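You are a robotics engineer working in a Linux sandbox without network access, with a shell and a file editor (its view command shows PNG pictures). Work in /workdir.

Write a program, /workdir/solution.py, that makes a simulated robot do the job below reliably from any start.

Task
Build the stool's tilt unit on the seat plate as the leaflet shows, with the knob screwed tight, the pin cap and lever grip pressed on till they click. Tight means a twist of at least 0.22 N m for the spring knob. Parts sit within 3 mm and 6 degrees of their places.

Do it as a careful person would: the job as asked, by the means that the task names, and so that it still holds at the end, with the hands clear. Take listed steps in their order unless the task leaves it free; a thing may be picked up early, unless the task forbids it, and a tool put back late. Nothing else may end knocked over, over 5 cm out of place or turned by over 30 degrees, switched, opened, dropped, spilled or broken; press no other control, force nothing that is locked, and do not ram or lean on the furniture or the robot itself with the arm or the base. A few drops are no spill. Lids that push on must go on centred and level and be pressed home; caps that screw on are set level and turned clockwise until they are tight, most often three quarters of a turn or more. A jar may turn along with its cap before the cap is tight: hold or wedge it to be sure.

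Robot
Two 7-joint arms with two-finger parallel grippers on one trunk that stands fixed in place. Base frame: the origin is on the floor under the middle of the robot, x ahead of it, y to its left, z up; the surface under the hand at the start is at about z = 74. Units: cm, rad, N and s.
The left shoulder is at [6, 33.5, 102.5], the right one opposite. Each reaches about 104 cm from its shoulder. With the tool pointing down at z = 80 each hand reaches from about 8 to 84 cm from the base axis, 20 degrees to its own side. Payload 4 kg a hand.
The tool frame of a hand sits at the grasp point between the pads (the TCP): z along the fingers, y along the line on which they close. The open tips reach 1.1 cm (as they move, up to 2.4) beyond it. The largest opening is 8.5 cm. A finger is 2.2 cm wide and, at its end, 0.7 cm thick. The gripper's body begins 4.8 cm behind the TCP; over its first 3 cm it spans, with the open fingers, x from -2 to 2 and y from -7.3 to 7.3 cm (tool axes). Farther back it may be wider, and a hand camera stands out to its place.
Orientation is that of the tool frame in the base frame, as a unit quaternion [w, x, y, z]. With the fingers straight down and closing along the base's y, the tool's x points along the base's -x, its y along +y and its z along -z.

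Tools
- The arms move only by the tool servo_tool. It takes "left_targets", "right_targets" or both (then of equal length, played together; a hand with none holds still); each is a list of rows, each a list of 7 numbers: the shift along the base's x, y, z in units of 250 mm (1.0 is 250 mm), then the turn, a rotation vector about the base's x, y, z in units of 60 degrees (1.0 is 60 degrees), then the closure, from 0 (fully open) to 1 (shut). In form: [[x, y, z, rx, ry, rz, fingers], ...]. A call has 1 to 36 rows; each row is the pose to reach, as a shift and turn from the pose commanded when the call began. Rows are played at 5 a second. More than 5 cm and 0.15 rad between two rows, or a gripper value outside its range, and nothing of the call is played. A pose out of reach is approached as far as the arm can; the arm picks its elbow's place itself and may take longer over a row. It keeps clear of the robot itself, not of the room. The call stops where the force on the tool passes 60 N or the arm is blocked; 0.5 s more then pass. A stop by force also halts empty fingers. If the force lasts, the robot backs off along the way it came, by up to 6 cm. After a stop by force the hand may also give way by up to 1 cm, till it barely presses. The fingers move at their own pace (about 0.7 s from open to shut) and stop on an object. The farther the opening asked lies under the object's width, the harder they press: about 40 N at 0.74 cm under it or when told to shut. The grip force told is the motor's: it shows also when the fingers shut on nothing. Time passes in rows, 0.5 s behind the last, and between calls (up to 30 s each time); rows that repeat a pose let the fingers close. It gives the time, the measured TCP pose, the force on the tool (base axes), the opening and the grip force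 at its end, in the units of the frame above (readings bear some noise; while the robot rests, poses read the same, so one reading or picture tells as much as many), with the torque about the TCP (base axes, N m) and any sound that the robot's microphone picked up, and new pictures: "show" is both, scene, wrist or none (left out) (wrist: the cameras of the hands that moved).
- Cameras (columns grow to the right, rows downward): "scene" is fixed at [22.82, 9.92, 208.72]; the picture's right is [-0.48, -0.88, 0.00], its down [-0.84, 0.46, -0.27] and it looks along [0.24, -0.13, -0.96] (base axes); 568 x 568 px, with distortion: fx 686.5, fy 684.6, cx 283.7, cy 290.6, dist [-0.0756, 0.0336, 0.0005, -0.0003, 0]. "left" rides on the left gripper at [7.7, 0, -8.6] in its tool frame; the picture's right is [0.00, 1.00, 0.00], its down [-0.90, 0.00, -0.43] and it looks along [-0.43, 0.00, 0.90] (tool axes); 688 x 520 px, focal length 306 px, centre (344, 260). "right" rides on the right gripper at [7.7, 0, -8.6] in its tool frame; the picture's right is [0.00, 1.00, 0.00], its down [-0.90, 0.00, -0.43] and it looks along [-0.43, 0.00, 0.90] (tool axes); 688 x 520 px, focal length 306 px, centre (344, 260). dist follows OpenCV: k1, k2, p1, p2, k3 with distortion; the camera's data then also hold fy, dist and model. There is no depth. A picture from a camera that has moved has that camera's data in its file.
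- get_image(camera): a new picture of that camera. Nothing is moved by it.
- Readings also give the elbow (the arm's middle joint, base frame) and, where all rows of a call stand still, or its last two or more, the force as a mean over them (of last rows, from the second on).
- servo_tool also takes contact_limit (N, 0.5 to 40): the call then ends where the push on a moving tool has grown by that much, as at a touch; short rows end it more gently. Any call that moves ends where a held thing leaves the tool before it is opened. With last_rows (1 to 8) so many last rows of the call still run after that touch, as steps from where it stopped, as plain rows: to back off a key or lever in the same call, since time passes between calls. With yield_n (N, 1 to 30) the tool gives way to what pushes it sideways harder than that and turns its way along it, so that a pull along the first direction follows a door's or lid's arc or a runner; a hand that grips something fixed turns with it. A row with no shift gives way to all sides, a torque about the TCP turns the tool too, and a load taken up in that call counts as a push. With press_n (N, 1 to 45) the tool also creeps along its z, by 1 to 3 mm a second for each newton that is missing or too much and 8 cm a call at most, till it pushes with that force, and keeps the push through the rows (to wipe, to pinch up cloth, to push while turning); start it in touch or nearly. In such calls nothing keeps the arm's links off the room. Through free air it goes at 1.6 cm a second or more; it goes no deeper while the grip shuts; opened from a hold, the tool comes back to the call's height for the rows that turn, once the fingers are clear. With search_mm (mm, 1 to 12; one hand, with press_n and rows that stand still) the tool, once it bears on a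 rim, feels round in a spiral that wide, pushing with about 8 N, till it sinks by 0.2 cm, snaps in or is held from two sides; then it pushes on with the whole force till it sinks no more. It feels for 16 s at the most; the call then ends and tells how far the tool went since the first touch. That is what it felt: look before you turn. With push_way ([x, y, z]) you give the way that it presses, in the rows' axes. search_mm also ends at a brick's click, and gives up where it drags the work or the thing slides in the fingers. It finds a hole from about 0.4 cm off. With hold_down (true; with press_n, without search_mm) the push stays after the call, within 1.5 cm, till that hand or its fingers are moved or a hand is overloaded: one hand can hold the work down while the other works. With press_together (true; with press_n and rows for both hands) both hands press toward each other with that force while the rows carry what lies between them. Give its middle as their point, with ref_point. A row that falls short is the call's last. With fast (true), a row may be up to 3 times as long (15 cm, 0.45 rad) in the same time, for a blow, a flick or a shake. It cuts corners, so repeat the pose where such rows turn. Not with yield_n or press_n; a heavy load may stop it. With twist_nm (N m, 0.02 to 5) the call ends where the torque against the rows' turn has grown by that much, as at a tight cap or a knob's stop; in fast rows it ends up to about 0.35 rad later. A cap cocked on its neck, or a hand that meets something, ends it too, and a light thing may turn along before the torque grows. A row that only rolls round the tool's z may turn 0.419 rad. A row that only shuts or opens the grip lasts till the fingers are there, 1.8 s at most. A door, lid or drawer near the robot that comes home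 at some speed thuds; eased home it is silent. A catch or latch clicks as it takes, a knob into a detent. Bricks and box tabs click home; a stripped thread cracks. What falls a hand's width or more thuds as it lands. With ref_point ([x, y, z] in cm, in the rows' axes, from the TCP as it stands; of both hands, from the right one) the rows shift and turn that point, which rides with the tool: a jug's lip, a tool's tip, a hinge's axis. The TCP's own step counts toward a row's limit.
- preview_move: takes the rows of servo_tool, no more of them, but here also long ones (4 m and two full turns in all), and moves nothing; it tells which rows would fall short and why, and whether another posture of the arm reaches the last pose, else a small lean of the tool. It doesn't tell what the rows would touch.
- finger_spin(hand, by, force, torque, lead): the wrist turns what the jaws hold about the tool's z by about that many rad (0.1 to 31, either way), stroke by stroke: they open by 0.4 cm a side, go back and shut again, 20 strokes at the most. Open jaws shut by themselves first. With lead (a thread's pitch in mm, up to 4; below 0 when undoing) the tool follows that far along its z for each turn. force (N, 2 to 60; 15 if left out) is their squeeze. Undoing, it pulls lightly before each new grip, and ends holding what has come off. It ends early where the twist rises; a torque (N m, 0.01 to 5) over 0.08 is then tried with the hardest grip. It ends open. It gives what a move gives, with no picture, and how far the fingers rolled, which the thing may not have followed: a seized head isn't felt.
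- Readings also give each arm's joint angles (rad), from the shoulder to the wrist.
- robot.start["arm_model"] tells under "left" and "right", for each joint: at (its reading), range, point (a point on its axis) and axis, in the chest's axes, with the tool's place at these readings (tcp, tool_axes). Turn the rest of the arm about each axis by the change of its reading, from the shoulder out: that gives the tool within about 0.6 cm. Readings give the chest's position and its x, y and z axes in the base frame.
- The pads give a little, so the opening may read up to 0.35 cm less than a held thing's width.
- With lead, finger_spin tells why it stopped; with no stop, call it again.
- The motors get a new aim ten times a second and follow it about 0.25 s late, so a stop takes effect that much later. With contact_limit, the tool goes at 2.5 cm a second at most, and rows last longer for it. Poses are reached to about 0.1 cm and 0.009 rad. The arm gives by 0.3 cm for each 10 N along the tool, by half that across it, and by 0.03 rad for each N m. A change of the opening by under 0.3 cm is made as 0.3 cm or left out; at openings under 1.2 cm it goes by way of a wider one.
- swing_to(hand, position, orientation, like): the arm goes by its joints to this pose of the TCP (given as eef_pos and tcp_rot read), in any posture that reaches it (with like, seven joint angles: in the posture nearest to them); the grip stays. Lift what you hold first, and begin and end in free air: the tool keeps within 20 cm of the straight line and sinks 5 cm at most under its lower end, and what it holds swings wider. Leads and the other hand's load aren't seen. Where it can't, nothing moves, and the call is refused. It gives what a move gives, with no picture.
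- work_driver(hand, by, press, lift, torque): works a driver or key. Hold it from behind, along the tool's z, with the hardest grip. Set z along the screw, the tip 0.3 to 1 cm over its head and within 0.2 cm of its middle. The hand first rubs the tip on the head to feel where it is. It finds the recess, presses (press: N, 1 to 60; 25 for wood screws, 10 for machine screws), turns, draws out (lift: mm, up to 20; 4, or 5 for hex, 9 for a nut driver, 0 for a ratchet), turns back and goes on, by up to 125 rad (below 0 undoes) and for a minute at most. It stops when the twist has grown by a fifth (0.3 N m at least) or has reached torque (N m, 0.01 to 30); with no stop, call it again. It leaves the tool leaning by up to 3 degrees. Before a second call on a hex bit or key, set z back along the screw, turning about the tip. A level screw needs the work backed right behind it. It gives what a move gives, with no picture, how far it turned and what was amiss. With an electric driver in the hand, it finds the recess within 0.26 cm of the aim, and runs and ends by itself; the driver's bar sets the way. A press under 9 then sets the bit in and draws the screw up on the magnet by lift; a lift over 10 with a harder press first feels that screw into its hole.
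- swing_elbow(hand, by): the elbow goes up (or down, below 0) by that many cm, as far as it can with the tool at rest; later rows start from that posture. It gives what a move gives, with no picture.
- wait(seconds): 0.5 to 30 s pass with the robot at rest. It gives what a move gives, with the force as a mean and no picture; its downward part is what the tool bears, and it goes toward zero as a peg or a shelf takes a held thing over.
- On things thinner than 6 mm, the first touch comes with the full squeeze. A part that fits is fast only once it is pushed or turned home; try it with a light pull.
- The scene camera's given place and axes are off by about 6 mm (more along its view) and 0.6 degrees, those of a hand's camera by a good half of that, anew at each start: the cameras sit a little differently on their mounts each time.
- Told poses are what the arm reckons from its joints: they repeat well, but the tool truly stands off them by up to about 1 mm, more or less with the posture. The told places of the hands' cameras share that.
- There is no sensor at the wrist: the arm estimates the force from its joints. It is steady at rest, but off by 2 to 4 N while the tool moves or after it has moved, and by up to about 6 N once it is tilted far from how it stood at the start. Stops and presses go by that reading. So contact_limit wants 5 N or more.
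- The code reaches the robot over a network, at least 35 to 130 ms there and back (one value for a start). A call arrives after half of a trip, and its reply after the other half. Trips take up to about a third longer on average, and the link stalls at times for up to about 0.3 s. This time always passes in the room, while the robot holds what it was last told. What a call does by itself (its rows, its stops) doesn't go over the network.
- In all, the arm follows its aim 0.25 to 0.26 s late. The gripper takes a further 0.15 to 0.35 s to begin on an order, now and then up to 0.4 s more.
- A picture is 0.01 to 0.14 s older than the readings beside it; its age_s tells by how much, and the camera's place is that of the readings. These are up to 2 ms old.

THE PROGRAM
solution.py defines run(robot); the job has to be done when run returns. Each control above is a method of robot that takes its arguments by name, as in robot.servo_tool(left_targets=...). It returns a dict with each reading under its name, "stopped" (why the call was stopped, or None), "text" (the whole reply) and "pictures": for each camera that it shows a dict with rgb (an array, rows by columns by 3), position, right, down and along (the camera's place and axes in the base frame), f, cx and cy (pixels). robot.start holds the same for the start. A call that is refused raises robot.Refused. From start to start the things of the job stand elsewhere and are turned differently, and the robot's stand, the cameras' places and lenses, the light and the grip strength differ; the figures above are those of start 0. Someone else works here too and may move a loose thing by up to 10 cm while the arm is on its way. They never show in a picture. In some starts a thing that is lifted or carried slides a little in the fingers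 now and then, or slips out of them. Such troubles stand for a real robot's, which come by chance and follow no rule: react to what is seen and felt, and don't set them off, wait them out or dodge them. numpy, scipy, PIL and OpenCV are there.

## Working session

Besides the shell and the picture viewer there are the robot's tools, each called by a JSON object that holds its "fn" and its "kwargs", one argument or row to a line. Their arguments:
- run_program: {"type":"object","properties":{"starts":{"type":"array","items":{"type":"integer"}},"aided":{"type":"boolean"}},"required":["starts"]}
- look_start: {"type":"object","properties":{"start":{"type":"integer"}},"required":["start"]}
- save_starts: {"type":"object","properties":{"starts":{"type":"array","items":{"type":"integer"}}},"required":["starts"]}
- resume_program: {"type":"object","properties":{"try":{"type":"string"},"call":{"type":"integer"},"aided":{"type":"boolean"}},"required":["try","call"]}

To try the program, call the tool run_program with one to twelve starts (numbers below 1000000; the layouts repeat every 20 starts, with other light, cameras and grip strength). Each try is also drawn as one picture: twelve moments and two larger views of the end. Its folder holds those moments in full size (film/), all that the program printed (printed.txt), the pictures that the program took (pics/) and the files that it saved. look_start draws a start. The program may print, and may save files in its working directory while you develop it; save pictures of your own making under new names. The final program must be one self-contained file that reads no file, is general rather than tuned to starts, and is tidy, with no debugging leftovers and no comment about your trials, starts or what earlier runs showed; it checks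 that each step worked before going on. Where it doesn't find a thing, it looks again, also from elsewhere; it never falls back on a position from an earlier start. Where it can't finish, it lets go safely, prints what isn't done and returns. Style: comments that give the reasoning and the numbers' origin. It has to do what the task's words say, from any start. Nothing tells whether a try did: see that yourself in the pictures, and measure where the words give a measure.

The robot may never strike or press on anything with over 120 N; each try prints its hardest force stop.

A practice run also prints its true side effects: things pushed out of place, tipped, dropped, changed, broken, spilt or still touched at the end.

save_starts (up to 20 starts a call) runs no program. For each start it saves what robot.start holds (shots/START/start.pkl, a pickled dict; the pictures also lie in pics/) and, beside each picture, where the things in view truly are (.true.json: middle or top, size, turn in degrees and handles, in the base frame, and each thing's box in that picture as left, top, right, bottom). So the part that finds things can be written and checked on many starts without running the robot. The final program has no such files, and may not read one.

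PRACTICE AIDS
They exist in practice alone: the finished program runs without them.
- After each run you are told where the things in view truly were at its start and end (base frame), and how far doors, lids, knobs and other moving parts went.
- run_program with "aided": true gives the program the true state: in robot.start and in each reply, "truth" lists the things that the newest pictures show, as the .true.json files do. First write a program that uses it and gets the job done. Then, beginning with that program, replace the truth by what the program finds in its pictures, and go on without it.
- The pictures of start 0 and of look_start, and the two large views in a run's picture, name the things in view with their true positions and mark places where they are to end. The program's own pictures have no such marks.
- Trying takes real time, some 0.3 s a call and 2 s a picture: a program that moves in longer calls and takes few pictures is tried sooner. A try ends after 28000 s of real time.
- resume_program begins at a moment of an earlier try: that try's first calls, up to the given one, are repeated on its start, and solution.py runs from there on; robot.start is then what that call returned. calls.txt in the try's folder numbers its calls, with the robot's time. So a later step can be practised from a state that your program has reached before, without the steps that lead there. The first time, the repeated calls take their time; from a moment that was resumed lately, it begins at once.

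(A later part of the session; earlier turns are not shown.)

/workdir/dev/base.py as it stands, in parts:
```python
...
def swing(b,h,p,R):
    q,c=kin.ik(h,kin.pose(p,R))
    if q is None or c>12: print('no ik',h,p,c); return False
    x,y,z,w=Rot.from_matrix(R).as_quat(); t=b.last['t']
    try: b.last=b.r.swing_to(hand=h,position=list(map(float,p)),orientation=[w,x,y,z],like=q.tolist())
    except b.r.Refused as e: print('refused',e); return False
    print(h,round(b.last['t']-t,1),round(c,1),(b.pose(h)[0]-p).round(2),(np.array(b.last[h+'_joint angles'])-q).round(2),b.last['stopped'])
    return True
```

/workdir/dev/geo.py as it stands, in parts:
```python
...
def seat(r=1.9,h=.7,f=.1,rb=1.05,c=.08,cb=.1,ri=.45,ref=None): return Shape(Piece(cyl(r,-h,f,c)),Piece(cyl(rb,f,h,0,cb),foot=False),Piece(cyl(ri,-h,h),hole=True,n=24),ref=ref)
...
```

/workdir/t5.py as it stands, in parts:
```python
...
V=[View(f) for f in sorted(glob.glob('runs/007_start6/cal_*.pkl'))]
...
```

View /workdir/pics/a.png

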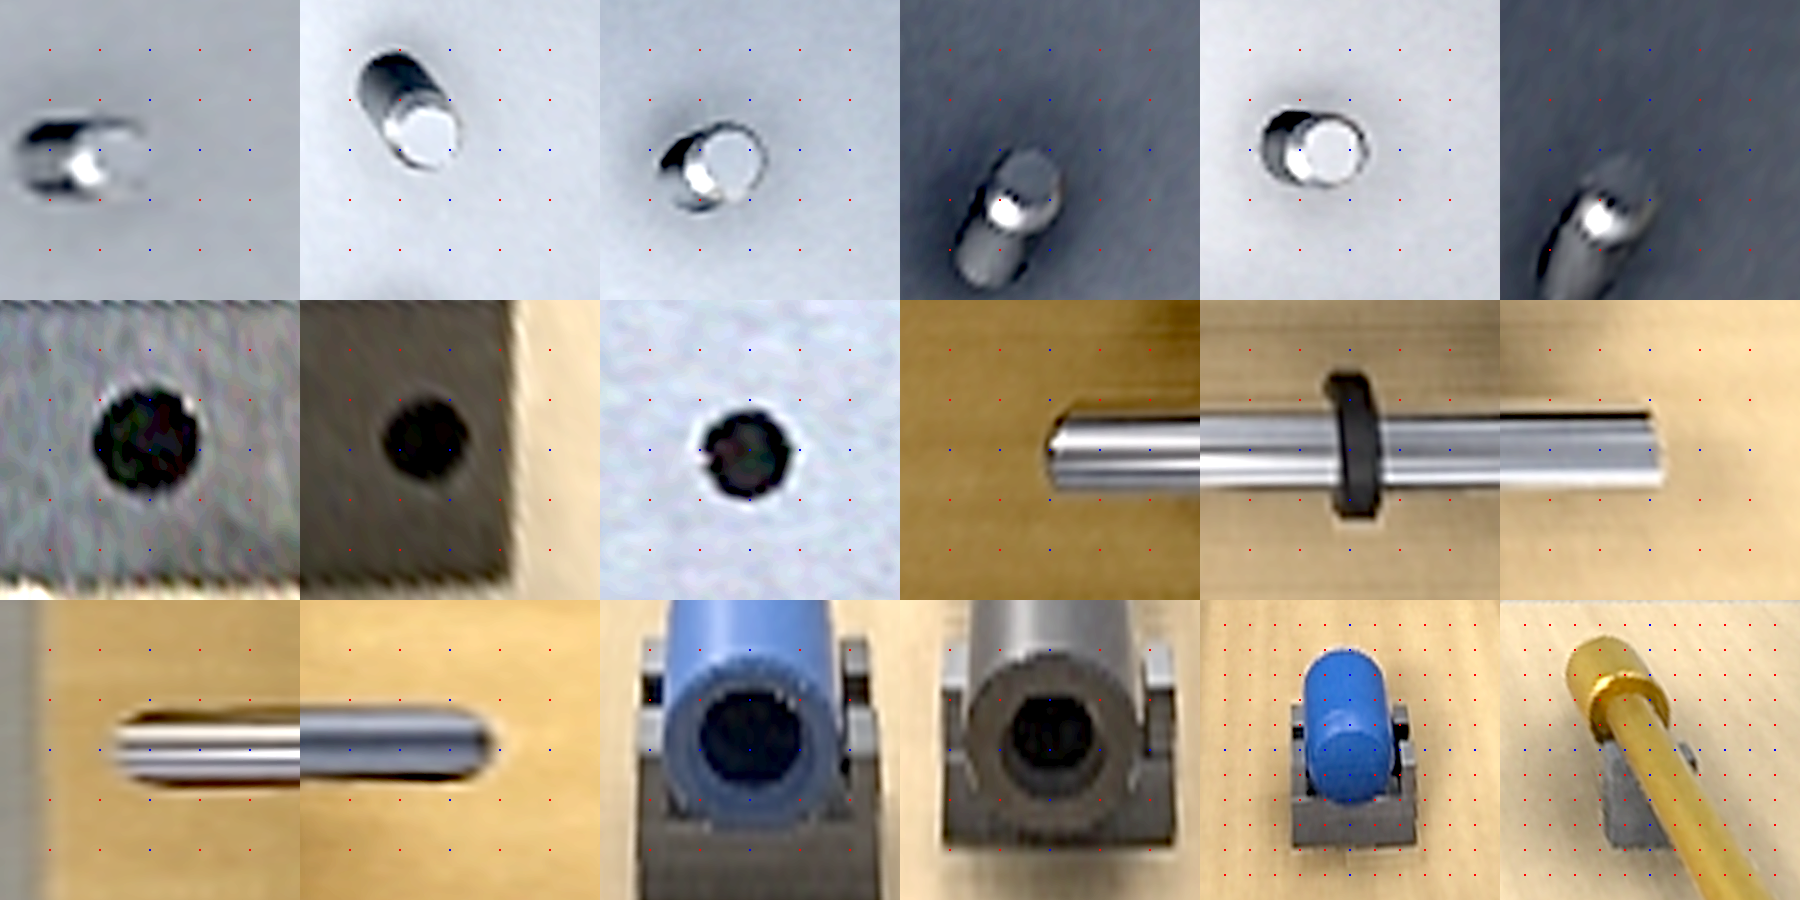

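```bash
cd /workdir; cat >> t5.py <<'E'
A=np.zeros((3,3));b=np.zeros(3)
for a,(u,w) in {5:(425,138),6:(733,162),13:(1027,180),14:(1334,152)}.items():
    X=np.array([6.7+((u%300)-150)/100,1.5-(w-150)/100,1.4]); d=unit(X-apply(inv(T),V[a].T[:3,3])); P=np.eye(3)-np.outer(d,d); A+=P; b+=P@X
print('peg',np.linalg.solve(A,b))
E
python3 t5.py | tail -1
mkdir -p src; cat > src/a_shapes.py <<'E'
"""Builds the stool's tilt unit on the seat plate, in the leaflet's order.

Every part is found by fitting its outline to the hand cameras' pictures. Just before a part goes
in, one picture shows both it and the plate, so that the errors of arm and camera mount cancel;
the last millimetre is left to touch. Lengths are in cm, poses are 4 x 4 matrices in the base frame.
"""
import itertools

import cv2
import numpy as np
from scipy.spatial import ConvexHull
from scipy.spatial.transform import Rotation

inv, norm, rad = np.linalg.inv, np.linalg.norm, np.radians
EX, EY, UP = np.eye(3)
HANDS = ("left", "right")
SIDE = {"left": 1, "right": -1}
OTHER = {"left": "right", "right": "left"}


class Trouble(Exception):
    """A step did not work out; the text says what was seen or felt."""


# ---------------------------------------------------------------- geometry

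def unit(v):
    v = np.asarray(v, float)
    return v / np.maximum(norm(v, axis=-1, keepdims=True), 1e-12)


def turn(vector):
    return Rotation.from_rotvec(vector).as_matrix()


def rotvec(R):
    return Rotation.from_matrix(R).as_rotvec()


def pose(p=(0, 0, 0), R=np.eye(3)):
    T = np.eye(4)
    T[:3, :3], T[:3, 3] = R, p
    return T


def twist(x):
    return pose(x[:3], turn(x[3:]))


def apply(T, X):
    return np.asarray(X) @ T[:3, :3].T + T[:3, 3]


def shifted(T, by):
    return pose(T[:3, 3] + by, T[:3, :3])


def angle(a, b):
    return np.degrees(np.arccos(np.clip(unit(a) @ unit(b), -1, 1)))


def swing(a, b):
    """The smallest rotation that takes direction a to direction b."""
    axis = np.cross(a, b)
    if norm(axis) < 1e-9:
        axis = np.cross(a, EX if abs(a[0]) < 0.9 else EY)
    return turn(unit(axis) * rad(angle(a, b)))


def step(x, low, high):
    """Rises from 0 at low to 1 at high."""
    return np.clip((x - low) / (high - low), 0, 1)


class Piece:
    """A solid or a hole round its own z: a profile of (radius, z), drawn out by `half` to a box."""

    def __init__(self, radius, z0, z1, bevel=(0, 0), at=(0, 0, 0), R=np.eye(3), half=(0, 0),
                 hole=False, foot=True):
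        low = [(radius - bevel[0], z0)] if bevel[0] else []
        high = [(radius - bevel[1], z1)] if bevel[1] else []
        self.profile = np.array(low + [(radius, z0 + bevel[0]), (radius, z1 - bevel[1])] + high)
        self.T, self.back = pose(at, R), inv(pose(at, R))
        self.half, self.hole = np.array(half, float), hole
        self.foot = foot  # whether the lowest rim shows as an edge of its own
        self.box = np.array([[*(-self.half - radius), z0], [*(self.half + radius), z1]])

    def contains(self, X):
        """Solids count as 0.2 mm thinner, so that no edge is hidden by its own face."""
        Y, skin = apply(self.back, X), -0.02 if self.hole else 0.02
        r = norm(np.maximum(abs(Y[..., :2]) - self.half, 0), axis=-1)
        limit = np.interp(Y[..., 2], self.profile[:, 1], self.profile[:, 0]) - skin
        return (Y[..., 2] > self.box[0, 2] + skin) & (Y[..., 2] < self.box[1, 2] - skin) & (r <= limit)

    def edges(self):
        """Rows of point, tangent, the normals of the faces on both sides, length, and sharpness."""
        radius, pitch = self.profile[:, 0].max(), 0.15
        n = 8 if radius < 0.1 else 24 if radius < 0.7 else 40
        phi = (np.arange(n) + 0.5) * 2 * np.pi / n
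        ray = lambda a: np.c_[np.cos(a), np.sin(a)]
        corner = np.sign(ray(phi)) * self.half
        outward, centre, straight = [ray(phi)], [corner], [np.zeros(n)]
        for k, sign in itertools.product((0, 1), (1, -1)):
            count = int(np.ceil(2 * self.half[k] / pitch))
            d = np.zeros((count, 2))
            d[:, 1 - k] = sign
            c = d * self.half
            c[:, k] = ((np.arange(count) + 0.5) * 2 / max(count, 1) - 1) * self.half[k]
            outward.append(d), centre.append(c), straight.append(np.full(count, pitch))
        d, c, straight = map(np.concatenate, (outward, centre, straight))
        slope = np.diff(self.profile, axis=0)
        faces = np.vstack([[0, -1], unit(slope[:, ::-1] * [1, -1]) * (-1 if self.hole else 1), [0, 1]])
        spin = lambda d, face: np.c_[d * face[0], np.full(len(d), face[1])]
        rows = []
        for i, (r, z) in list(enumerate(self.profile))[0 if self.foot else 1:]:
            one = np.ones(len(d))
            rows.append(np.c_[c + d * r, z * one, -d[:, 1], d[:, 0], 0 * one, spin(d, faces[i]),
                              spin(d, faces[i + 1]), np.where(straight, straight, 2 * np.pi * r / n),
                              (1 - faces[i] @ faces[i + 1]) * one])
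        for i in range(0 if self.hole else len(slope)):
            count, one = int(round(slope[i, 1] / pitch)), np.ones(n)
            for k in range(count):
                r, z = self.profile[i] + slope[i] * (k + 0.5) / count
                rows.append(np.c_[corner + ray(phi) * r, z * one, spin(ray(phi), unit(slope[i])),
                                  spin(ray(phi - np.pi / n), faces[i + 1]),
                                  spin(ray(phi + np.pi / n), faces[i + 1]), pitch * one, 0 * one])
        E = np.vstack(rows)
        E[:, :12] = (E[:, :12].reshape(-1, 3) @ self.T[:3, :3].T).reshape(-1, 12)
        E[:, :3] += self.T[:3, 3]
        return E


class Shape:
    """Solids with holes in them, as edges for the cameras and as a cloud of points for the hands."""

    def __init__(self, *pieces):
        self.solids = [p for p in pieces if not p.hole]
        self.holes = [p for p in pieces if p.hole]
        self.E = np.vstack([p.edges() for p in pieces])
        self.radius = norm(self.E[:, :3], axis=1).max()
        self.cloud = self.E[np.unique((self.E[:, :3] / 0.25).round(), axis=0, return_index=True)[1], :3]

    def blocks(self, X, ways):
        """Which of the rays from the points X along `ways` run through the shape."""
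        hit = np.zeros(len(X), bool)
        for solid in self.solids:
            d = ways @ solid.T[:3, :3]
            t = (solid.box[:, None] - apply(solid.back, X)) / np.where(abs(d) < 1e-9, 1e-9, d)
            near, far = np.maximum(t.min(0).max(1), 0.08), t.max(0).min(1)
            i = np.flatnonzero((near < far) & ~hit)
            if len(i):
                t = np.linspace(near[i], far[i], 26 if self.holes else 8, axis=1)[:, 1:-1, None]
                P = X[i, None] + ways[i, None] * t
                inside = solid.contains(P)
                for hole in self.holes:
                    inside &= ~hole.contains(P)
                hit[i] = inside.any(1)
        return hit

    def outline(self, eye):
        """The edges seen from eye, and for each whether it is a contour (else it is a crease)."""
        sight = eye - self.E[:, :3]
        a, b = (np.einsum("ij,ij->i", sight, self.E[:, k:k + 3]) > 0 for k in (6, 9))
        i = np.flatnonzero((a != b) | (a & b & (self.E[:, 13] > 0.25)))
        i = i[~self.blocks(self.E[i, :3], unit(sight[i]))]
        return self.E[i], (a != b)[i]


class Body:
    """A shape at a pose. `slack` says how well the pose is known: cm and rad along and about `axes`."""

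    def __init__(self, shape, T, slack=(0.001,) * 6, axes=np.eye(3)):
        self.shape, self.T, self.slack, self.axes = shape, T.copy(), np.array(slack, float), axes

    def hides(self, X, eye):
        return self.shape.blocks(apply(inv(self.T), X), unit(eye - X) @ self.T[:3, :3])

    def cloud(self):
        return apply(self.T, self.shape.cloud)


# ---------------------------------------------------------------- the kit
# All sizes were measured on the parts with the calibrated hand cameras, to about 0.02 cm. The plate's
# frame lies under its middle, on the board: x points to the leaflet and y to the left.

ALONG_Y = turn([-np.pi / 2, 0, 0])  # lays a part's own z along y
SHEET, STUD_X, STUD_TOP, PEG_X, PEG_Y, PEG_TOP = 0.3, -6.5, 10.8, 6.6, 1.5, 1.1
PIVOT_Z, LUG_Y, LUG_TOP = 2.8, 3.03, 4.67
POCKET_X, LEVER_X = 4.3, 7.3  # from the housing's middle
BOARD = np.array([[-19, -31], [41, 31]])  # its corners; it is 0.9 thick
BOARD_THICK = 0.9

PLATE = Shape(
    Piece(1.6, 0, SHEET, half=(8.4, 6.39), foot=False),
    Piece(0.39, SHEET, STUD_TOP, (0, 0.19), (STUD_X, 0, 0), foot=False),
    *[Piece(0.35, 0, SHEET, at=(8.01 * i, 6.2 * j, 0), hole=True, foot=False) for i in (1, -1) for j in (1, -1)],
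    *[piece for j in (1, -1) for piece in (
        Piece(0.39, SHEET, PEG_TOP, (0, 0.12), (PEG_X, PEG_Y * j, 0), foot=False),
        Piece(0.03, SHEET, 4.3, at=(0, 2.85 * j, 0), half=(1.78, 0.15), foot=False),
        Piece(0.03, 4.3, LUG_TOP, at=(0, 2.99 * j, 0), half=(1.78, 0.01), foot=False),
        Piece(0.535, -0.18, 0.18, at=(0, 2.85 * j, PIVOT_Z + 0.03), R=ALONG_Y, hole=True))])

# Each part's frame lies in its middle. Its z points up in the finished unit, or left for those that lie.
SHAPES = {
    "stop": Shape(Piece(0.99, -0.5, 0.5, (0.08, 0.08)), Piece(0.48, -0.5, 0.5, hole=True)),
    "housing": Shape(Piece(0.52, -1.5, 1.5, half=(7.98, 2.08)),
                     Piece(0.44, -1.5, 1.5, at=(-6, 0, 0), hole=True),
                     Piece(1.73, -0.5, 1.5, at=(POCKET_X, 0, 0), hole=True, foot=False),
                     Piece(0.53, -2.6, 2.6, at=(0.5, 0, 0), R=ALONG_Y, hole=True),
                     Piece(0.44, -1.7, 2.6, at=(LEVER_X, 0, 0), R=ALONG_Y.T, hole=True, foot=False)),
    "pin": Shape(Piece(0.495, -4.3, 3.1, (0.19, 0)), Piece(0.89, 3.1, 4.3, (0.05, 0.05))),
    "cap": Shape(Piece(0.89, -0.8, 0.8, (0.28, 0)), Piece(0.53, -0.4, 0.8, hole=True, foot=False)),
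    "sleeve": Shape(Piece(1.7, -2, 2, (0.15, 0.15)), Piece(1.4, -2, 2, hole=True)),
    "seat": Shape(Piece(1.89, -0.7, 0.1, (0.05, 0.05)), Piece(0.99, 0.1, 0.7, (0, 0.06), foot=False),
                  Piece(0.44, -0.7, 0.7, hole=True)),
    "spring": Shape(Piece(1.52, -1.8, 1.8, (0.1, 0.1)), Piece(1.1, -1.8, 1.8, hole=True)),
    "disc": Shape(Piece(1.79, -0.15, 0.15), Piece(0.46, -0.15, 0.15, hole=True)),
    "knob": Shape(Piece(2.24, -1.3, 0.65, (0.1, 0.1)), Piece(1.98, 0.65, 1.3, (0, 0.35), foot=False),
                  Piece(0.45, -0.6, 1.3, R=turn([np.pi, 0, 0]), hole=True, foot=False)),
    "rod": Shape(Piece(0.39, -7, 7, (0.15, 0.15)), Piece(0.63, 2.42, 2.8)),
    "grip": Shape(Piece(0.88, -2.1, 2.1, (0.29, 0.06)), Piece(0.5, 0, 2.1, hole=True, foot=False)),
}
E
cat > src/b_arm.py <<'E'


# ---------------------------------------------------------------- arms and hands
# Link lengths follow from robot.start["arm_model"]; the small offsets between the axes are left out,
# since the model serves only to choose poses and postures.

SHOULDER, UPPER_ARM, FOREARM, WRIST = np.array([6, 33.5, 102.5]), 42.1, 31.45, 30.95
POINTING_DOWN = np.diag([-1.0, 1, -1])
OPEN = 8.5
CAMERA = pose([7.68, 0, -8.56], turn([0, -rad(25.5), 0]) @ turn([0, 0, np.pi / 2]))  # in the tool frame


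def aimed(yaw, lean_x=0, lean_y=0):
    """A tool that points down, is turned by yaw and leans its tips toward +x and +y (degrees)."""
    return turn(rad([lean_y, -lean_x, 0])) @ turn([0, 0, rad(yaw)]) @ POINTING_DOWN


def mirrored(hand, T):
    M = np.diag([1, SIDE[hand], 1, 1])
    return M @ T @ M


def tool_at(hand, q):
    R, p = np.eye(3), SHOULDER
    for roll, bend, length in ((-q[0], q[1], UPPER_ARM), (q[2], q[3], FOREARM), (q[4], q[5], WRIST)):
        R = R @ turn(roll * UP) @ turn(bend * EY)
        p = p + length * R[:, 2]
    return mirrored(hand, pose(p, R @ turn((q[6] + np.pi) * UP)))


def posture(hand, T):
    """The best elbow-up joint angles for a tool pose, and their strain: under 1 is easy, over 6 too hard."""
    T = mirrored(hand, T)
    z = T[:3, 2]
    wrist = T[:3, 3] - WRIST * z - SHOULDER
    reach = norm(wrist)
    if not 30 < reach < UPPER_ARM + FOREARM - 0.1:
        return None, np.inf
    w = wrist / reach
    out = unit(np.cross(UP, w))
    swivel = rad(np.arange(0, 61, 10))[:, None]
    c = (UPPER_ARM ** 2 + reach ** 2 - FOREARM ** 2) / (2 * UPPER_ARM * reach)
    upper = c * w + np.sqrt(1 - c * c) * (np.cos(swivel) * np.cross(w, out) + np.sin(swivel) * out)
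    fore = (wrist - UPPER_ARM * upper) / FOREARM
    a2, a4, a6 = unit(np.cross(UP, upper)), unit(np.cross(upper, fore)), unit(np.cross(fore, z))
    about = lambda axis, a, b: np.arctan2((np.cross(a, b) * axis).sum(-1), (a * b).sum(-1))
    q = np.c_[-np.arctan2(upper[:, 1], upper[:, 0]), np.arccos(upper[:, 2]), about(upper, a2, a4),
              about(a4, upper, fore), about(fore, a4, a6), about(a6, fore, z), about(z, a6, -T[:3, 1])]
    # Joints 4, 6 and 7 end at 2.53, 2.04 and 3.05; a straight elbow or wrist is singular.
    excess = np.c_[(abs(q[:, 6]) - 2.6) / 0.17, (0.65 - q[:, 5]) / 0.15, (q[:, 5] - 1.7) / 0.12,
                   (0.7 - q[:, 3]) / 0.2, (q[:, 3] - 2.1) / 0.15, (abs(q[:, 4]) - 1.5) / 0.4]
    strain = (np.maximum(excess, 0) ** 2).sum(1) + (swivel[:, 0] - 0.4) ** 2
    return q[strain.argmin()], strain.min()


def fingertip(width):
    """How far the tips reach beyond the TCP: they swing on 5.7 cm links, from 1.1 to 2.4."""
    return 1.1 + np.sqrt(5.7 ** 2 - (width / 2 - 0.6) ** 2) - np.sqrt(5.7 ** 2 - (OPEN / 2 - 0.6) ** 2)


class Gripper:
    """The hand at one opening, as convex blocks in the tool frame, measured with the other hand's camera."""
    known = {}

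    def __init__(self, width):
        t, y = fingertip(width), width / 2
        slab = lambda x0, x1, outline: np.array([(x, a, b) for x in (x0, x1) for a, b in outline])
        box = lambda x0, x1, y, z0, z1: slab(x0, x1, itertools.product((-y, y), (z0, z1)))
        finger = [slab(-1.1, 1.1, [(y, t), (y + 0.75, t), (y + 1.35, t - 0.75), (y + 1.35, t - 3.8), (y, t - 3.8)]),
                  slab(-1.9, 1.9, [(y + 0.3, t - 4), (y + 1.5, t - 4), (2.1, -8.5), (0.7, -8.5)]),
                  slab(-1.5, 1.5, [(y + 1, t - 4), (y + 3.3, t - 4.7), (7.1, -7.2), (6.8, -8.4), (3, -9)])]
        pairs = [block * [1, side, 1] for block in finger for side in (1, -1)]
        self.blocks = pairs + [slab(-1.5, 1.5, [(-4.2, -8.4), (-1.4, -4.8), (1.4, -4.8), (4.2, -8.4)]),  # palm
                               box(-5.7, -3, 1.8, -12.3, -8.4), box(3, 10, 1.8, -13, -8.3),  # plug, camera
                               box(-3.9, 3.9, 3.9, -35, -10), box(3, 8.3, 4.8, -16.5, -13)]  # wrist
        self.planes = [np.unique(ConvexHull(b).equations.round(6), axis=0) for b in self.blocks]

    @classmethod
    def at(cls, width):
        width = round(float(width), 1)
        if width not in cls.known:
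            cls.known[width] = cls(width)
        return cls.known[width]

    def hides(self, X, eye, margin):
        """Which points (tool frame) lie behind the fingers or the palm, grown by margin, as seen from eye."""
        hidden = np.zeros(len(X), bool)
        for planes in self.planes[:7]:
            a, b = (P @ planes[:, :3].T + planes[:, 3] - margin for P in (eye, X))
            t = a / np.where(abs(a - b) < 1e-9, 1e-9, a - b)
            hidden |= np.where(b < a, t, 0).max(1).clip(0) < np.where(b < a, 1, t).min(1).clip(None, 1)
        return hidden

    def gaps(self, X):
        """How near the points (tool frame) come to the fingers' ends, and to the rest of the hand."""
        gap = [(X @ planes[:, :3].T + planes[:, 3]).max(1).min(initial=9) for planes in self.planes]
        return min(gap[:2]), min(gap[2:])


class Arm:
    """One arm's moves. It remembers the pose last commanded, since the rows count from there."""

    def __init__(self, robot, hand):
        self.robot, self.hand = robot, hand
        self.read(robot.start)
        self.aim, self.asked = self.T, self.width
        self.mount = np.zeros(6)  # how the camera truly sits, as a twist from where it is told to sit
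        self.held = self.in_hand = None  # the part in the fingers, and its pose in the tool frame

    def read(self, reply):
        w, x, y, z = reply[self.hand + "_tcp_rot"]
        self.T = pose(reply[self.hand + "_eef_pos"], Rotation.from_quat([x, y, z, w]).as_matrix())
        self.q = np.array(reply[self.hand + "_joint angles"])
        self.width = reply[self.hand + "_gripper_width"]
        self.force = np.array(reply[self.hand + "_wrist_force"])
        self.reply = reply
        return reply

    def rows(self, poses):
        closure = float(np.clip(1 - self.asked / OPEN, 0, 1))
        return [[*((T[:3, 3] - self.aim[:3, 3]) / 25).tolist(),
                 *(rotvec(T[:3, :3] @ self.aim[:3, :3].T) / rad(60)).tolist(), closure] for T in poses]

    def play(self, poses, **options):
        """Runs through the poses; returns why it was stopped, or None."""
        for first in range(0, len(poses), 18):  # 18 rows turn by less than half a turn
            part = poses[first:first + 18]
            self.read(self.robot.servo_tool(**{self.hand + "_targets": self.rows(part)}, **options))
            astray = norm(self.T[:3, 3] - part[-1][:3, 3]) > 0.6
            self.aim = self.T if self.reply["stopped"] or astray or "press_n" in options else part[-1]
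            if self.reply["stopped"]:
                break
        return self.reply["stopped"]

    def line(self, T, pace=3.0, rest=0, **options):
        """Straight to T, at `pace` cm a row, then `rest` rows at a stand."""
        shift, spin = T[:3, 3] - self.aim[:3, 3], rotvec(T[:3, :3] @ self.aim[:3, :3].T)
        n = int(max(norm(shift) / pace, norm(spin) / 0.12)) + 1
        return self.play([pose(self.aim[:3, 3] + shift * k / n, turn(spin * k / n) @ self.aim[:3, :3])
                          for k in range(1, n + 1)] + [T] * rest, **options)

    def nudge(self, by, pace=3.0, **options):
        return self.line(shifted(self.aim, by), pace, **options)

    def grip(self, width):
        self.asked = width
        self.play([self.aim] * 3)

    def swing_to(self, T):
        q, _ = posture(self.hand, T)
        x, y, z, w = Rotation.from_matrix(T[:3, :3]).as_quat().tolist()
        self.read(self.robot.swing_to(hand=self.hand, position=T[:3, 3].tolist(), orientation=[w, x, y, z],
                                      like=q.tolist()))
        self.aim = self.T if self.reply["stopped"] else T
E
cat > src/c_view.py <<'E'


# ---------------------------------------------------------------- pictures

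class View:
    """One picture of a hand camera, with the camera's pose and the hand that hides some of it."""

    def __init__(self, picture, hand, width, mount):
        self.rgb, self.hand, self.gripper = picture["rgb"], hand, Gripper.at(width)
        self.f = np.array([picture["f"], picture.get("fy", picture["f"])])
        self.centre = np.array([picture["cx"], picture["cy"]]) - 0.5
        if "dist" in picture:
            K = np.array([[self.f[0], 0, self.centre[0]], [0, self.f[1], self.centre[1]], [0, 0, 1]])
            self.rgb = cv2.undistort(self.rgb, K, np.array(picture["dist"], float))
        self.smooth = cv2.GaussianBlur(self.rgb.astype("f4"), (0, 0), 0.7)
        u, _, vt = np.linalg.svd(np.array([picture[k] for k in ("right", "down", "along")]).T)
        self.told = pose(picture["position"], u @ vt)
        self.told_tool = self.told @ inv(CAMERA)
        self.mount, self.error = mount, np.zeros(6)  # the camera's own offset, and the arm's at this pose
        self.maps = {}
        self.place()

    def place(self):
        self.T = self.told @ twist(self.error) @ twist(self.mount)
        self.tool = self.told @ twist(self.error) @ inv(CAMERA)
        self.back, self.eye = inv(self.T), self.T[:3, 3]

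    def pixel(self, X):
        Y = apply(self.back, X)
        return Y[..., :2] / np.maximum(Y[..., 2:], 1) * self.f + self.centre

    def inside(self, uv):
        return ((uv > 2) & (uv < np.array(self.rgb.shape[1::-1]) - 3)).all(-1)

    def sees(self, X, others=(), margin=0.15):
        to_tool = inv(self.tool)
        seen = self.inside(self.pixel(X)) & ~self.gripper.hides(apply(to_tool, X), apply(to_tool, self.eye), margin)
        for body in others:
            seen[seen] = ~body.hides(X[seen], self.eye)
        return seen

    def match(self, body, reach, others=()):
        """Looks for each visible edge of the body within `reach` pixels to both sides of where it should be."""
        E, contour = body.shape.outline(apply(inv(body.T), self.eye))
        X = apply(body.T, E[:, :3])
        seen = self.sees(X, [b for b in others if b is not body])
        if seen.sum() < 6:
            return None
        E, contour, X = E[seen], contour[seen], X[seen]
        uv = self.pixel(X)
        tangent = (self.pixel(X + 0.01 * E[:, 3:6] @ body.T[:3, :3].T) - uv) / 0.01
        length, tangent = norm(tangent, axis=1) * E[:, 12], unit(tangent)
        normal = tangent[:, ::-1] * [-1, 1]
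        offsets = np.arange(-reach - 1.5, reach + 1.6, 0.5)
        across = uv[:, None] + offsets[:, None] * normal[:, None]
        colour = sum(cv2.remap(self.smooth, (across + k * tangent[:, None]).astype("f4"), None, cv2.INTER_LINEAR,
                               borderMode=cv2.BORDER_REPLICATE) for k in (-1, 0, 1)) / 3
        slope = norm(colour[:, 2:] - colour[:, :-2], axis=2)
        before, here, after, offsets = slope[:, :-2], slope[:, 1:-1], slope[:, 2:], offsets[2:-2]
        merit = ((here >= before) & (here > after)) * np.sqrt(here) * np.exp(-(offsets / reach) ** 2)
        best = np.arange(len(X)), merit.argmax(1)
        found = merit[best] > 0
        miss = offsets[best[1]] + 0.25 * (after - before)[best] / np.maximum((2 * here - before - after)[best], 1e-6)
        clear = found * here[best] ** 2 / (here[best] ** 2 + 6 ** 2)  # grain gives about 3 levels a pixel
        Y = apply(self.back, X)
        gain = normal * self.f / Y[:, 2:]
        pull = np.c_[gain, -(gain * Y[:, :2]).sum(1) / Y[:, 2]]  # pixels for each cm along the camera's axes
        return dict(X=X, Y=Y, uv=uv, contour=contour, pull=pull, miss=miss * found, clear=clear,
                    share=np.minimum(length, 3) / 3 * np.where(contour, 1, 0.4 * np.sqrt(E[:, 13])))


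ARM_SLACK = np.array([0.06] * 3 + [0.002] * 3)  # the told poses are off by up to 1 mm
MOUNT_SLACK = np.array([0.35] * 3 + [0.007] * 3)


def adjust(views, bodies, reaches=(4, 3, 2, 1.5, 1.5), others=(), cameras=None, mounts=False):
    """Moves the bodies, within their slack, till their edges lie on those in the pictures.

    With `cameras` (a slack) each picture's pose may give too, and with `mounts` each camera's seat.
    It is a robust Gauss-Newton fit; an edge counts as found to 0.5 pixels.
    """
    starts, others = [b.T.copy() for b in bodies], [*bodies, *others]
    first_view, first_mount = len(bodies), len(bodies) + len(views)
    slot = lambda k: np.arange(6 * k, 6 * k + 6)
    for reach in reaches:
        H, g = np.zeros((6 * first_mount + 12,) * 2), np.zeros(6 * first_mount + 12)

        def prior(k, slack, offset, axes=np.eye(3)):
            A = np.kron(np.eye(2), axes) / slack
            H[np.ix_(slot(k), slot(k))] += A @ A.T
            g[slot(k)] -= A @ A.T @ offset

        for k, (body, start) in enumerate(zip(bodies, starts)):
            prior(k, body.slack, np.r_[body.T[:3, 3] - start[:3, 3], rotvec(body.T[:3, :3] @ start[:3, :3].T)], body.axes)
        for k, view in enumerate(views):
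            prior(first_view + k, *((1e-5, np.zeros(6)) if cameras is None else (cameras, view.error)))
        seats = {view.hand: view.mount for view in views}
        for k, hand in enumerate(HANDS):
            prior(first_mount + k, *((MOUNT_SLACK, seats[hand]) if mounts and hand in seats else (1e-5, np.zeros(6))))
        for (i, body), (k, view) in itertools.product(enumerate(bodies), enumerate(views)):
            m = view.match(body, reach, others)
            if m is not None:
                pull = m["pull"] @ view.T[:3, :3].T
                camera = -np.c_[m["pull"], np.cross(m["Y"], m["pull"])]
                J = np.c_[pull, np.cross(m["X"] - body.T[:3, 3], pull), camera, camera]
                weight = m["share"] * m["clear"] / (1 + (m["miss"] / (0.4 * reach)) ** 2) / 0.5 ** 2
                at = np.r_[slot(i), slot(first_view + k), slot(first_mount + HANDS.index(view.hand))]
                H[np.ix_(at, at)] += J.T @ (J * weight[:, None])
                g[at] += J.T @ (weight * m["miss"])
        x = np.linalg.solve(H, g).reshape(-1, 6)
        for body, dx in zip(bodies, x):
            body.T = pose(body.T[:3, 3] + dx[:3], turn(dx[3:]) @ body.T[:3, :3])
        for hand in seats if mounts else ():
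            seats[hand] += x[first_mount + HANDS.index(hand)]
        for view, dx in zip(views, x[first_view:]):
            view.error += dx
            view.place()


def agreement(views, body, others=()):
    """The share of the body's visible edges that the pictures show within a pixel, and how much edge that is."""
    found = [m for m in (view.match(body, 2, others) for view in views) if m is not None]
    total = sum(m["share"].sum() for m in found)
    good = sum((m["share"] * m["clear"] * np.exp(-(m["miss"] / 1.1) ** 2)).sum() for m in found)
    return good / max(total, 1e-6), total


def find_plate(views, height):
    """The plate's rough pose: where the top view is grey just inside its outline and wooden just outside."""
    cell = 0.4
    grid = np.stack(np.meshgrid(np.arange(35, 105, cell), np.arange(-50, 50, cell), height, indexing="ij"), -1)[:, :, 0]
    total, count = np.zeros(grid.shape[:2], "f4"), np.zeros(grid.shape[:2], "f4")
    for view in views:
        seen = view.sees(grid.reshape(-1, 3), margin=0.6).reshape(total.shape)
        colour = np.log(cv2.remap(view.smooth, view.pixel(grid).astype("f4"), None, cv2.INTER_LINEAR) + 8)
        blue = colour[..., 2] - colour[..., 0]
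        total += seen * step(blue - np.median(blue[seen]) if seen.any() else blue, -0.2, 0.5)
        count += seen
    grey = np.where(count > 0, total / np.maximum(count, 1), 0.4).astype("f4")
    x, y = np.mgrid[-36:37, -36:37] * cell
    best = (-np.inf, None)
    for yaw in rad(np.arange(-30, 31, 2)):
        u, v = x * np.cos(yaw) + y * np.sin(yaw), y * np.cos(yaw) - x * np.sin(yaw)
        sides = []
        for out, along in ((u - 10, v), (-u - 10, v), (v - 8, u), (-v - 8, u)):
            kernel = np.where((abs(out) < 1.5) & (abs(along) < 6.5), -np.sign(out), 0)
            sides.append(cv2.filter2D(grey, -1, (kernel / abs(kernel).sum()).astype("f4")))
        score = np.min(sides, 0) + np.mean(sides, 0)
        if score.max() > best[0]:
            best = score.max(), pose(grid.reshape(-1, 3)[score.argmax()] - SHEET * UP, turn(yaw * UP))
    return best[1]
E
cat > src/e_job.py <<'E'


class Job:
    def __init__(self, robot):
        self.robot = robot
        self.arms = {hand: Arm(robot, hand) for hand in HANDS}

    def picture(self, arm):
        reply = self.robot.get_image(camera=arm.hand)
        return View(reply["pictures"][arm.hand], arm.hand, arm.width, arm.mount)

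    def look(self, arm, eye, R):
        arm.swing_to(pose(eye - R @ CAMERA[:3, 3], R))
        arm.play([arm.aim] * 2)
        return self.picture(arm)

    def park(self, arm):
        arm.swing_to(pose([40, 42 * SIDE[arm.hand], 102], aimed(30 * SIDE[arm.hand])))

    def calibrate(self):
        for arm in self.arms.values():
            self.park(arm)
        self.views = views = []
        plate = None
        for arm in self.arms.values():
            s = SIDE[arm.hand]
            if plate is None:
                first = self.look(arm, np.array([46, 6 * s, 112]), aimed(0, 0, 0))
                plate = self.plate = Body(PLATE, find_plate([first], 74.9 + SHEET), (1, 1, 0.3, 0.002, 0.002, 0.05))
                adjust([first], [plate], (12, 8, 6, 4, 3, 2), cameras=MOUNT_SLACK)
                print("plate", plate.T[:3, 3], agreement([first], plate))
            at = lambda x, y, z: apply(plate.T, [x, y * s, z])
            for eye, R in ((at(-21, 21, 33), aimed(10 * s, 0, 0)), (at(-5, 15, 34), aimed(10 * s, 8, 0)),
                           (at(-4, -10, 28), aimed(110 * s, 15, -12 * s)), (at(-2, 16, 27), aimed(240 * s, 15, -15 * s))):
                print(posture(arm.hand, pose(eye - R @ CAMERA[:3, 3], R))[1])
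                views.append(self.look(arm, eye, R))
            R = aimed(10 * s, 0, 0)
            arm.swing_to(pose(at(-6, 5.5, 18), R))
            for w in (0, 2, 4):
                arm.grip(w)
                arm.line(pose(at(-6, 5.5, SHEET + fingertip(w) + 1.0), R), rest=2)
                print('before', arm.aim[:3, 3], arm.T[:3, 3], arm.force)
                stopped = arm.nudge(-1.8 * UP, 0.15, contact_limit=6)
                print(w, stopped, arm.width, arm.T[2, 3] - fingertip(w) - SHEET, arm.force)
                arm.read(self.robot.wait(seconds=0.5))
                print('   ', arm.T[2, 3] - fingertip(w) - SHEET, arm.force)
                arm.nudge(1.5 * UP)
            arm.nudge(15 * UP)
            arm.grip(OPEN)
            self.park(arm)
        self.solve()

    def solve(self):
        views, plate = self.views, self.plate
        adjust(views, [plate], (14, 10, 8, 6, 4, 3, 2), cameras=MOUNT_SLACK)
        adjust(views, [plate], (2, 2, 1.5), cameras=ARM_SLACK, mounts=True)
        print(plate.T[:3, 3], np.degrees(rotvec(plate.T[:3, :3])), [round(agreement([v], plate)[0], 2) for v in views])
        for arm in self.arms.values():
            print(arm.mount)
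        print(np.array([v.error for v in views]).round(3))
E
cat > dev/build.sh <<'E'
#!/bin/bash
cd /workdir; cat src/[a-z]_*.py > dev/main.py
E
chmod +x dev/build.sh; dev/build.sh
cat > dev/rec.py <<'E'
"""recording wrapper for development"""
import pickle, numpy as np, time
np.set_printoptions(suppress=True,linewidth=200,precision=3)
class Rec:
    def __init__(s,robot,n0=0):
        s.r=robot; s.start=robot.start; s.Refused=robot.Refused; s.n=n0; s.truth=robot.start.get('truth'); s.log=open('log.txt','w')
    def __getattr__(s,k):
        if k.startswith('__'): raise AttributeError(k)
        f=getattr(s.r,k)
        def g(**kw):
            try: r=f(**kw)
            except s.Refused as e: s.log.write(f'-- REFUSED {k} {e}\n'); raise
            s.n+=1
            if r.get('truth'): s.truth=r['truth']
            short={a:(f'{len(b)} rows to {np.round(np.array(b[-1])*[25,25,25,60,60,60,1],2).tolist()}' if 'targets' in a else b) for a,b in kw.items()}
            s.log.write(f"## {s.n} {k} {short} stopped={r.get('stopped')}\n{r['text']}\n"); s.log.flush()
            return r
        return g
def hook(M):
    init=M.View.__init__
    def new(s,picture,hand,width,mount):
        init(s,picture,hand,width,mount); s.raw=({k:v for k,v in picture.items()},hand,width)
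    M.View.__init__=new
E
cat > solution.py <<'E'
import sys,pickle; sys.path.insert(0,'/workdir/dev')
import main as M, rec
rec.hook(M)
def run(robot):
    r=rec.Rec(robot); j=M.Job(r); j.calibrate()
    pickle.dump(([v.raw for v in j.views],r.truth),open('survey.pkl','wb'))
E
```

```text
peg [6.6200437  1.44695664 1.14204435]
```

{"fn": "run_program", "kwargs": {
  "starts": [4],
  "aided": true
}}

```text
start 4: the program crashed; ended at 25 s after 5 calls; force stops 0; side effects: none; picture: runs/008_start4/film.png
truly, at the start (base frame, cm): rubber stop middle [43.2, -7.3, 74.5], turned -43.0 degrees; rubber stop middle [49.5, 16.0, 75.4], turned -38.0 degrees; rubber stop middle [77.5, 28.4, 75.0], turned -5.0 degrees; rocker housing middle [60.2, 21.3, 76.4], turned -90.0 degrees; pivot pin middle [75.6, 17.7, 76.8], turned 0.0 degrees; lift sleeve middle [80.7, -26.9, 76.9], turned -116.0 degrees; spring seat middle [70.3, -25.3, 75.6], turned 53.0 degrees; coil spring middle [83.6, -38.0, 75.5], turned -170.0 degrees; spring disc middle [78.2, -19.7, 76.0], turned -90.0 degrees; lever rod middle [50.7, -23.7, 76.8], turned -180.0 degrees; pin cap middle [56.1, -28.9, 76.8], turned 0.0 degrees; spring knob middle [75.2, -32.2, 76.2], turned -36.0 degrees; lever grip middle [56.1, -19.6, 76.8], turned 0.0 degrees; orange t-shirt middle [66.8, -53.4, 76.4], its own corners (two of the hem, then the upper outer ends) [[48.0, -53.8, 74.2], [64.3, -50.7, 74.1], [56.7, -44.9, 74.1], [66.2, -65.3, 76.5]], the middle of its top edge [66.2, -49.4, 78.8], 21% lying open; seat plate middle [64.7, -3.7, 80.3], turned -90.0 degrees; tilt kit board middle [75.7, -3.7, 75.4], turned -90.0 degrees
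truly, at the end (base frame, cm): rubber stop middle [43.2, -7.3, 74.5], turned -43.0 degrees; rubber stop middle [49.5, 16.0, 75.4], turned -38.0 degrees; rubber stop middle [77.5, 28.4, 75.0], turned -5.0 degrees; rocker housing middle [60.2, 21.3, 76.4], turned -90.0 degrees; pivot pin middle [75.6, 17.7, 76.8], turned 0.0 degrees; lift sleeve middle [80.7, -26.9, 76.9], turned -116.0 degrees; spring seat middle [70.3, -25.3, 75.6], turned 53.0 degrees; coil spring middle [83.6, -38.0, 75.5], turned -170.0 degrees; spring disc middle [78.2, -19.7, 76.0], turned -90.0 degrees; lever rod middle [50.7, -23.7, 76.8], turned -180.0 degrees; pin cap middle [56.1, -28.9, 76.8], turned 0.0 degrees; spring knob middle [75.2, -32.2, 76.2], turned -36.0 degrees; lever grip middle [56.1, -19.6, 76.8], turned 0.0 degrees; seat plate middle [64.7, -3.7, 80.3], turned -90.0 degrees; tilt kit board middle [75.7, -3.7, 75.4], turned -90.0 degrees; orange t-shirt middle [66.8, -53.4, 76.4], its own corners (two of the hem, then the upper outer ends) [[48.0, -53.8, 74.2], [64.3, -50.7, 74.1], [56.7, -44.9, 74.1], [66.2, -65.3, 76.5]], the middle of its top edge [66.2, -49.4, 78.8], 21% lying open
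Traceback (most recent call last):
  File "solution.py", line 5, in run
    r=rec.Rec(robot); j=M.Job(r); j.calibrate()
                                  ~~~~~~~~~~~^^
  File "/workdir/dev/main.py", line 555, in calibrate
    first = self.look(arm, np.array([46, 6 * s, 112]), aimed(0, 0, 0))
  File "/workdir/dev/main.py", line 542, in look
    return self.picture(arm)
           ~~~~~~~~~~~~^^^^^
  File "/workdir/dev/main.py", line 537, in picture
    return View(reply["pictures"][arm.hand], arm.hand, arm.width, arm.mount)
  File "/workdir/dev/rec.py", line 22, in new
    init(s,picture,hand,width,mount); s.raw=({k:v for k,v in picture.items()},hand,width)
    ~~~~^^^^^^^^^^^^^^^^^^^^^^^^^^^^
  File "/workdir/dev/main.py", line 385, in __init__
    self.rgb, self.hand, self.gripper = picture["rgb"], hand, Gripper.at(width)
                                                              ~~~~~~~~~~^^^^^^^
  File "/workdir/dev/main.py", line 304, in at
    cls.known[width] = cls(width)
                       ~~~^^^^^^^
  File "/workdir/dev/main.py", line 298, in __init__
    self.planes = [np.unique(ConvexHull(b).equations.round(6), axis=0) for b in self.blocks]
                             ~~~~~~~~~~^^^
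  File "scipy/spatial/_qhull.pyx", line 2492, in scipy.spatial._qhull.ConvexHull.__init__
  File "scipy/spatial/_qhull.pyx", line 356, in scipy.spatial._qhull._Qhull.__init__
scipy.spatial._qhull.QhullError: QH6013 qhull input error: input is less than 3-dimensional since all points have the same x coordinate -5.7

While executing:  | qhull i Qt
Options selected for Qhull 2020.2.r 2020/08/31:
  run-id 167630107  incidence  Qtriangulate  _pre-merge  _zero-centrum
  _max-width 3.9  Error-roundoff 1.6e-14  _one-merge 1.1e-13
  _near-inside 5.6e-13  Visible-distance 3.2e-14  U-max-coplanar 3.2e-14
  Width-outside 6.4e-14  _wide-facet 1.9e-13  _maxoutside 1.3e-13
```

```bash
cd /workdir; sed -i 's/slab(x0, x1, itertools.product((-y, y), (z0, z1)))/slab(x0, x1, [(-y, z0), (-y, z1), (y, z0), (y, z1)])/' src/b_arm.py; sed -i 's/^SHEET, STUD_X, STUD_TOP, PEG_X, PEG_Y, PEG_TOP = .*/SHEET, STUD_X, STUD_TOP, PEG_X, PEG_Y, PEG_TOP = 0.3, -6.5, 10.8, 6.6, 1.48, 1.12/' src/a_shapes.py; dev/build.sh; cd dev; python3 - <<'E'
import main as M, pickle, numpy as np, time
np.set_printoptions(suppress=True,linewidth=200,precision=3)
for s in range(0,20,2):
    st=pickle.load(open(f'../shots/{s}/start.pkl','rb'))
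    V=[M.View(st['pictures'][h],h,8.5,np.zeros(6)) for h in M.HANDS]
    t=time.time(); T=M.find_plate(V,75.2); b=M.Body(M.PLATE,T,(1,1,.3,.002,.002,.05)); M.adjust(V,[b],(12,8,6,4,3,2),cameras=M.MOUNT_SLACK)
    print(s,T[:3,3],b.T[:3,3],M.agreement(V,b),round(time.time()-t,1))
E
```

```text
0 [68.2 -0.  74.9] [68.217 -0.042 74.889] (np.float64(0.743094330022672), np.float64(327.03128439639966)) 0.5
2 [67.8 -0.  74.9] [67.749 -0.158 74.929] (np.float64(0.7935753585864719), np.float64(329.3137060146371)) 0.4
4 [64.6 -3.6 74.9] [64.919 -3.724 74.807] (np.float64(0.7302638745363675), np.float64(504.00677820802764)) 0.5
6 [68.6 -7.2 74.9] [68.381 -7.071 74.835] (np.float64(0.7598570678078854), np.float64(428.01206823033937)) 0.5
8 [68.2  7.6 74.9] [67.954  7.296 74.889] (np.float64(0.6700531677991802), np.float64(433.5516961799052)) 0.5
10 [65.  -3.2 74.9] [64.802 -2.975 74.844] (np.float64(0.7250121284000611), np.float64(260.2877090358745)) 0.5
12 [64.6  4.  74.9] [64.788  3.801 74.942] (np.float64(0.5681502670687429), np.float64(466.43189918745935)) 0.5
14 [68.6 -0.4 74.9] [68.44  -0.359 74.619] (np.float64(0.7587905667249926), np.float64(300.15760435016796)) 0.5
16 [65.  -3.6 74.9] [64.906 -3.381 74.788] (np.float64(0.7499009862018521), np.float64(360.56142064423136)) 0.5
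18 [68.2  0.4 74.9] [68.093  0.482 74.439] (np.float64(0.5862185235283811), np.float64(304.3519720413876)) 0.5
```

{"fn": "run_program", "kwargs": {
  "starts": [4],
  "aided": true
}}

```text
start 4: the program ran to its end; ended at 153 s after 67 calls; force stops 0; side effects: none; picture: runs/009_start4/film.png
truly, at the start (base frame, cm): rubber stop middle [43.2, -7.3, 74.5], turned -43.0 degrees; rubber stop middle [49.5, 16.0, 75.4], turned -38.0 degrees; rubber stop middle [77.5, 28.4, 75.0], turned -5.0 degrees; rocker housing middle [60.2, 21.3, 76.4], turned -90.0 degrees; pivot pin middle [75.6, 17.7, 76.8], turned 0.0 degrees; lift sleeve middle [80.7, -26.9, 76.9], turned -116.0 degrees; spring seat middle [70.3, -25.3, 75.6], turned 53.0 degrees; coil spring middle [83.6, -38.0, 75.5], turned -170.0 degrees; spring disc middle [78.2, -19.7, 76.0], turned -90.0 degrees; lever rod middle [50.7, -23.7, 76.8], turned -180.0 degrees; pin cap middle [56.1, -28.9, 76.8], turned 0.0 degrees; spring knob middle [75.2, -32.2, 76.2], turned -36.0 degrees; lever grip middle [56.1, -19.6, 76.8], turned 0.0 degrees; orange t-shirt middle [66.8, -53.4, 76.4], its own corners (two of the hem, then the upper outer ends) [[48.0, -53.8, 74.2], [64.3, -50.7, 74.1], [56.7, -44.9, 74.1], [66.2, -65.3, 76.5]], the middle of its top edge [66.2, -49.4, 78.8], 21% lying open; seat plate middle [64.7, -3.7, 80.3], turned -90.0 degrees; tilt kit board middle [75.7, -3.7, 75.4], turned -90.0 degrees
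truly, at the end (base frame, cm): rubber stop middle [43.2, -7.3, 74.5], turned -43.0 degrees; rubber stop middle [49.5, 16.0, 75.4], turned -38.0 degrees; rubber stop middle [77.5, 28.4, 75.0], turned -5.0 degrees; rocker housing middle [60.2, 21.3, 76.4], turned -90.0 degrees; pivot pin middle [75.6, 17.7, 76.8], turned 0.0 degrees; lift sleeve middle [80.7, -26.9, 76.9], turned -116.0 degrees; spring seat middle [70.3, -25.3, 75.6], turned 53.0 degrees; coil spring middle [83.6, -38.0, 75.5], turned -170.0 degrees; spring disc middle [78.2, -19.7, 76.0], turned -90.0 degrees; lever rod middle [50.7, -23.7, 76.8], turned -180.0 degrees; pin cap middle [56.1, -28.9, 76.8], turned 0.0 degrees; spring knob middle [75.2, -32.2, 76.2], turned -36.0 degrees; lever grip middle [56.1, -19.6, 76.8], turned 0.0 degrees; orange t-shirt middle [66.8, -53.4, 76.4], its own corners (two of the hem, then the upper outer ends) [[48.0, -53.8, 74.2], [64.3, -50.7, 74.1], [56.7, -44.9, 74.1], [66.2, -65.3, 76.5]], the middle of its top edge [66.2, -49.4, 78.8], 21% lying open
.6]
0 stopped in row 10 (left hand): the force on the tool changed by as much as was asked; the commanded pose now lies on the row's line, as far along as the tool got 0.0 74.9697372628862 [0.2 0.3 0. ]
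    74.9697372628862 [ 0.4  0.2 -0.9]
before [58.838  1.963 78.504] [58.8   2.   78.47] [ 0.5  0.3 -1.1]
2 stopped in row 10 (left hand): the force on the tool changed by as much as was asked; the commanded pose now lies on the row's line, as far along as the tool got 2.0 74.98212276086176 [ 1.3  0.2 -0.4]
    74.98212276086176 [ 1.4  0.  -1.1]
before [58.839  1.963 78.344] [58.81  2.04 78.35] [ 0.5  0.1 -1.9]
4 stopped in row 9 (left hand): the force on the tool changed by as much as was asked; the commanded pose now lies on the row's line, as far along as the tool got 4.0 74.97267443777703 [ 0.8  0.4 -0.5]
    74.97267443777703 [ 0.8  0.3 -1.2]
0.0025942875955907115
0.0025942875955907115
0.0025942875955907115
0.0025942875955907115
before [58.735 -9.036 78.492] [58.78 -9.1  78.44] [ 1.3  1.2 -0.6]
0 stopped in row 7 (right hand): the force on the tool changed by as much as was asked; the commanded pose now lies on the row's line, as far along as the tool got 0.0 74.9997372628862 [ 0.7 -0.2  0.8]
    74.98973726288621 [0.2 0.  0.3]
before [58.735 -9.036 78.51 ] [58.77 -9.04 78.55] [0.  1.9 0.2]
2 stopped in row 9 (right hand): the force on the tool changed by as much as was asked; the commanded pose now lies on the row's line, as far along as the tool got 2.0 75.01212276086176 [-0.4  1.3  2. ]
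    75.01212276086176 [0.2 1.6 1.3]
before [58.735 -9.036 78.349] [58.69 -9.09 78.36] [-0.8  0.  -0.3]
4 stopped in row 9 (right hand): the force on the tool changed by as much as was asked; the commanded pose now lies on the row's line, as far along as the tool got 4.0 75.00267443777703 [-0.6  1.4  1.8]
    75.01267443777704 [-0.4  1.6  0.8]
[64.73  -3.683 74.675] [0.014 0.015 0.004] [np.float64(0.79), np.float64(0.82), np.float64(0.75), np.float64(0.84), np.float64(0.67), np.float64(0.72), np.float64(0.91), np.float64(0.78)]
[-0.136 -0.131 -0.009  0.008  0.007 -0.008]
[ 0.048  0.039  0.041  0.004 -0.002 -0.005]
[[-0.007  0.013  0.019 -0.     0.001  0.001]
 [-0.012  0.001 -0.036 -0.001  0.001  0.   ]
 [ 0.008 -0.013  0.021  0.     0.    -0.   ]
 [ 0.007 -0.005 -0.004  0.002 -0.002 -0.001]
 [ 0.011  0.008 -0.001 -0.    -0.001 -0.   ]
 [-0.009 -0.024 -0.012 -0.002 -0.001 -0.001]
 [ 0.009  0.005 -0.01  -0.    -0.     0.   ]
 [-0.01   0.012  0.024  0.003  0.002  0.001]]
```

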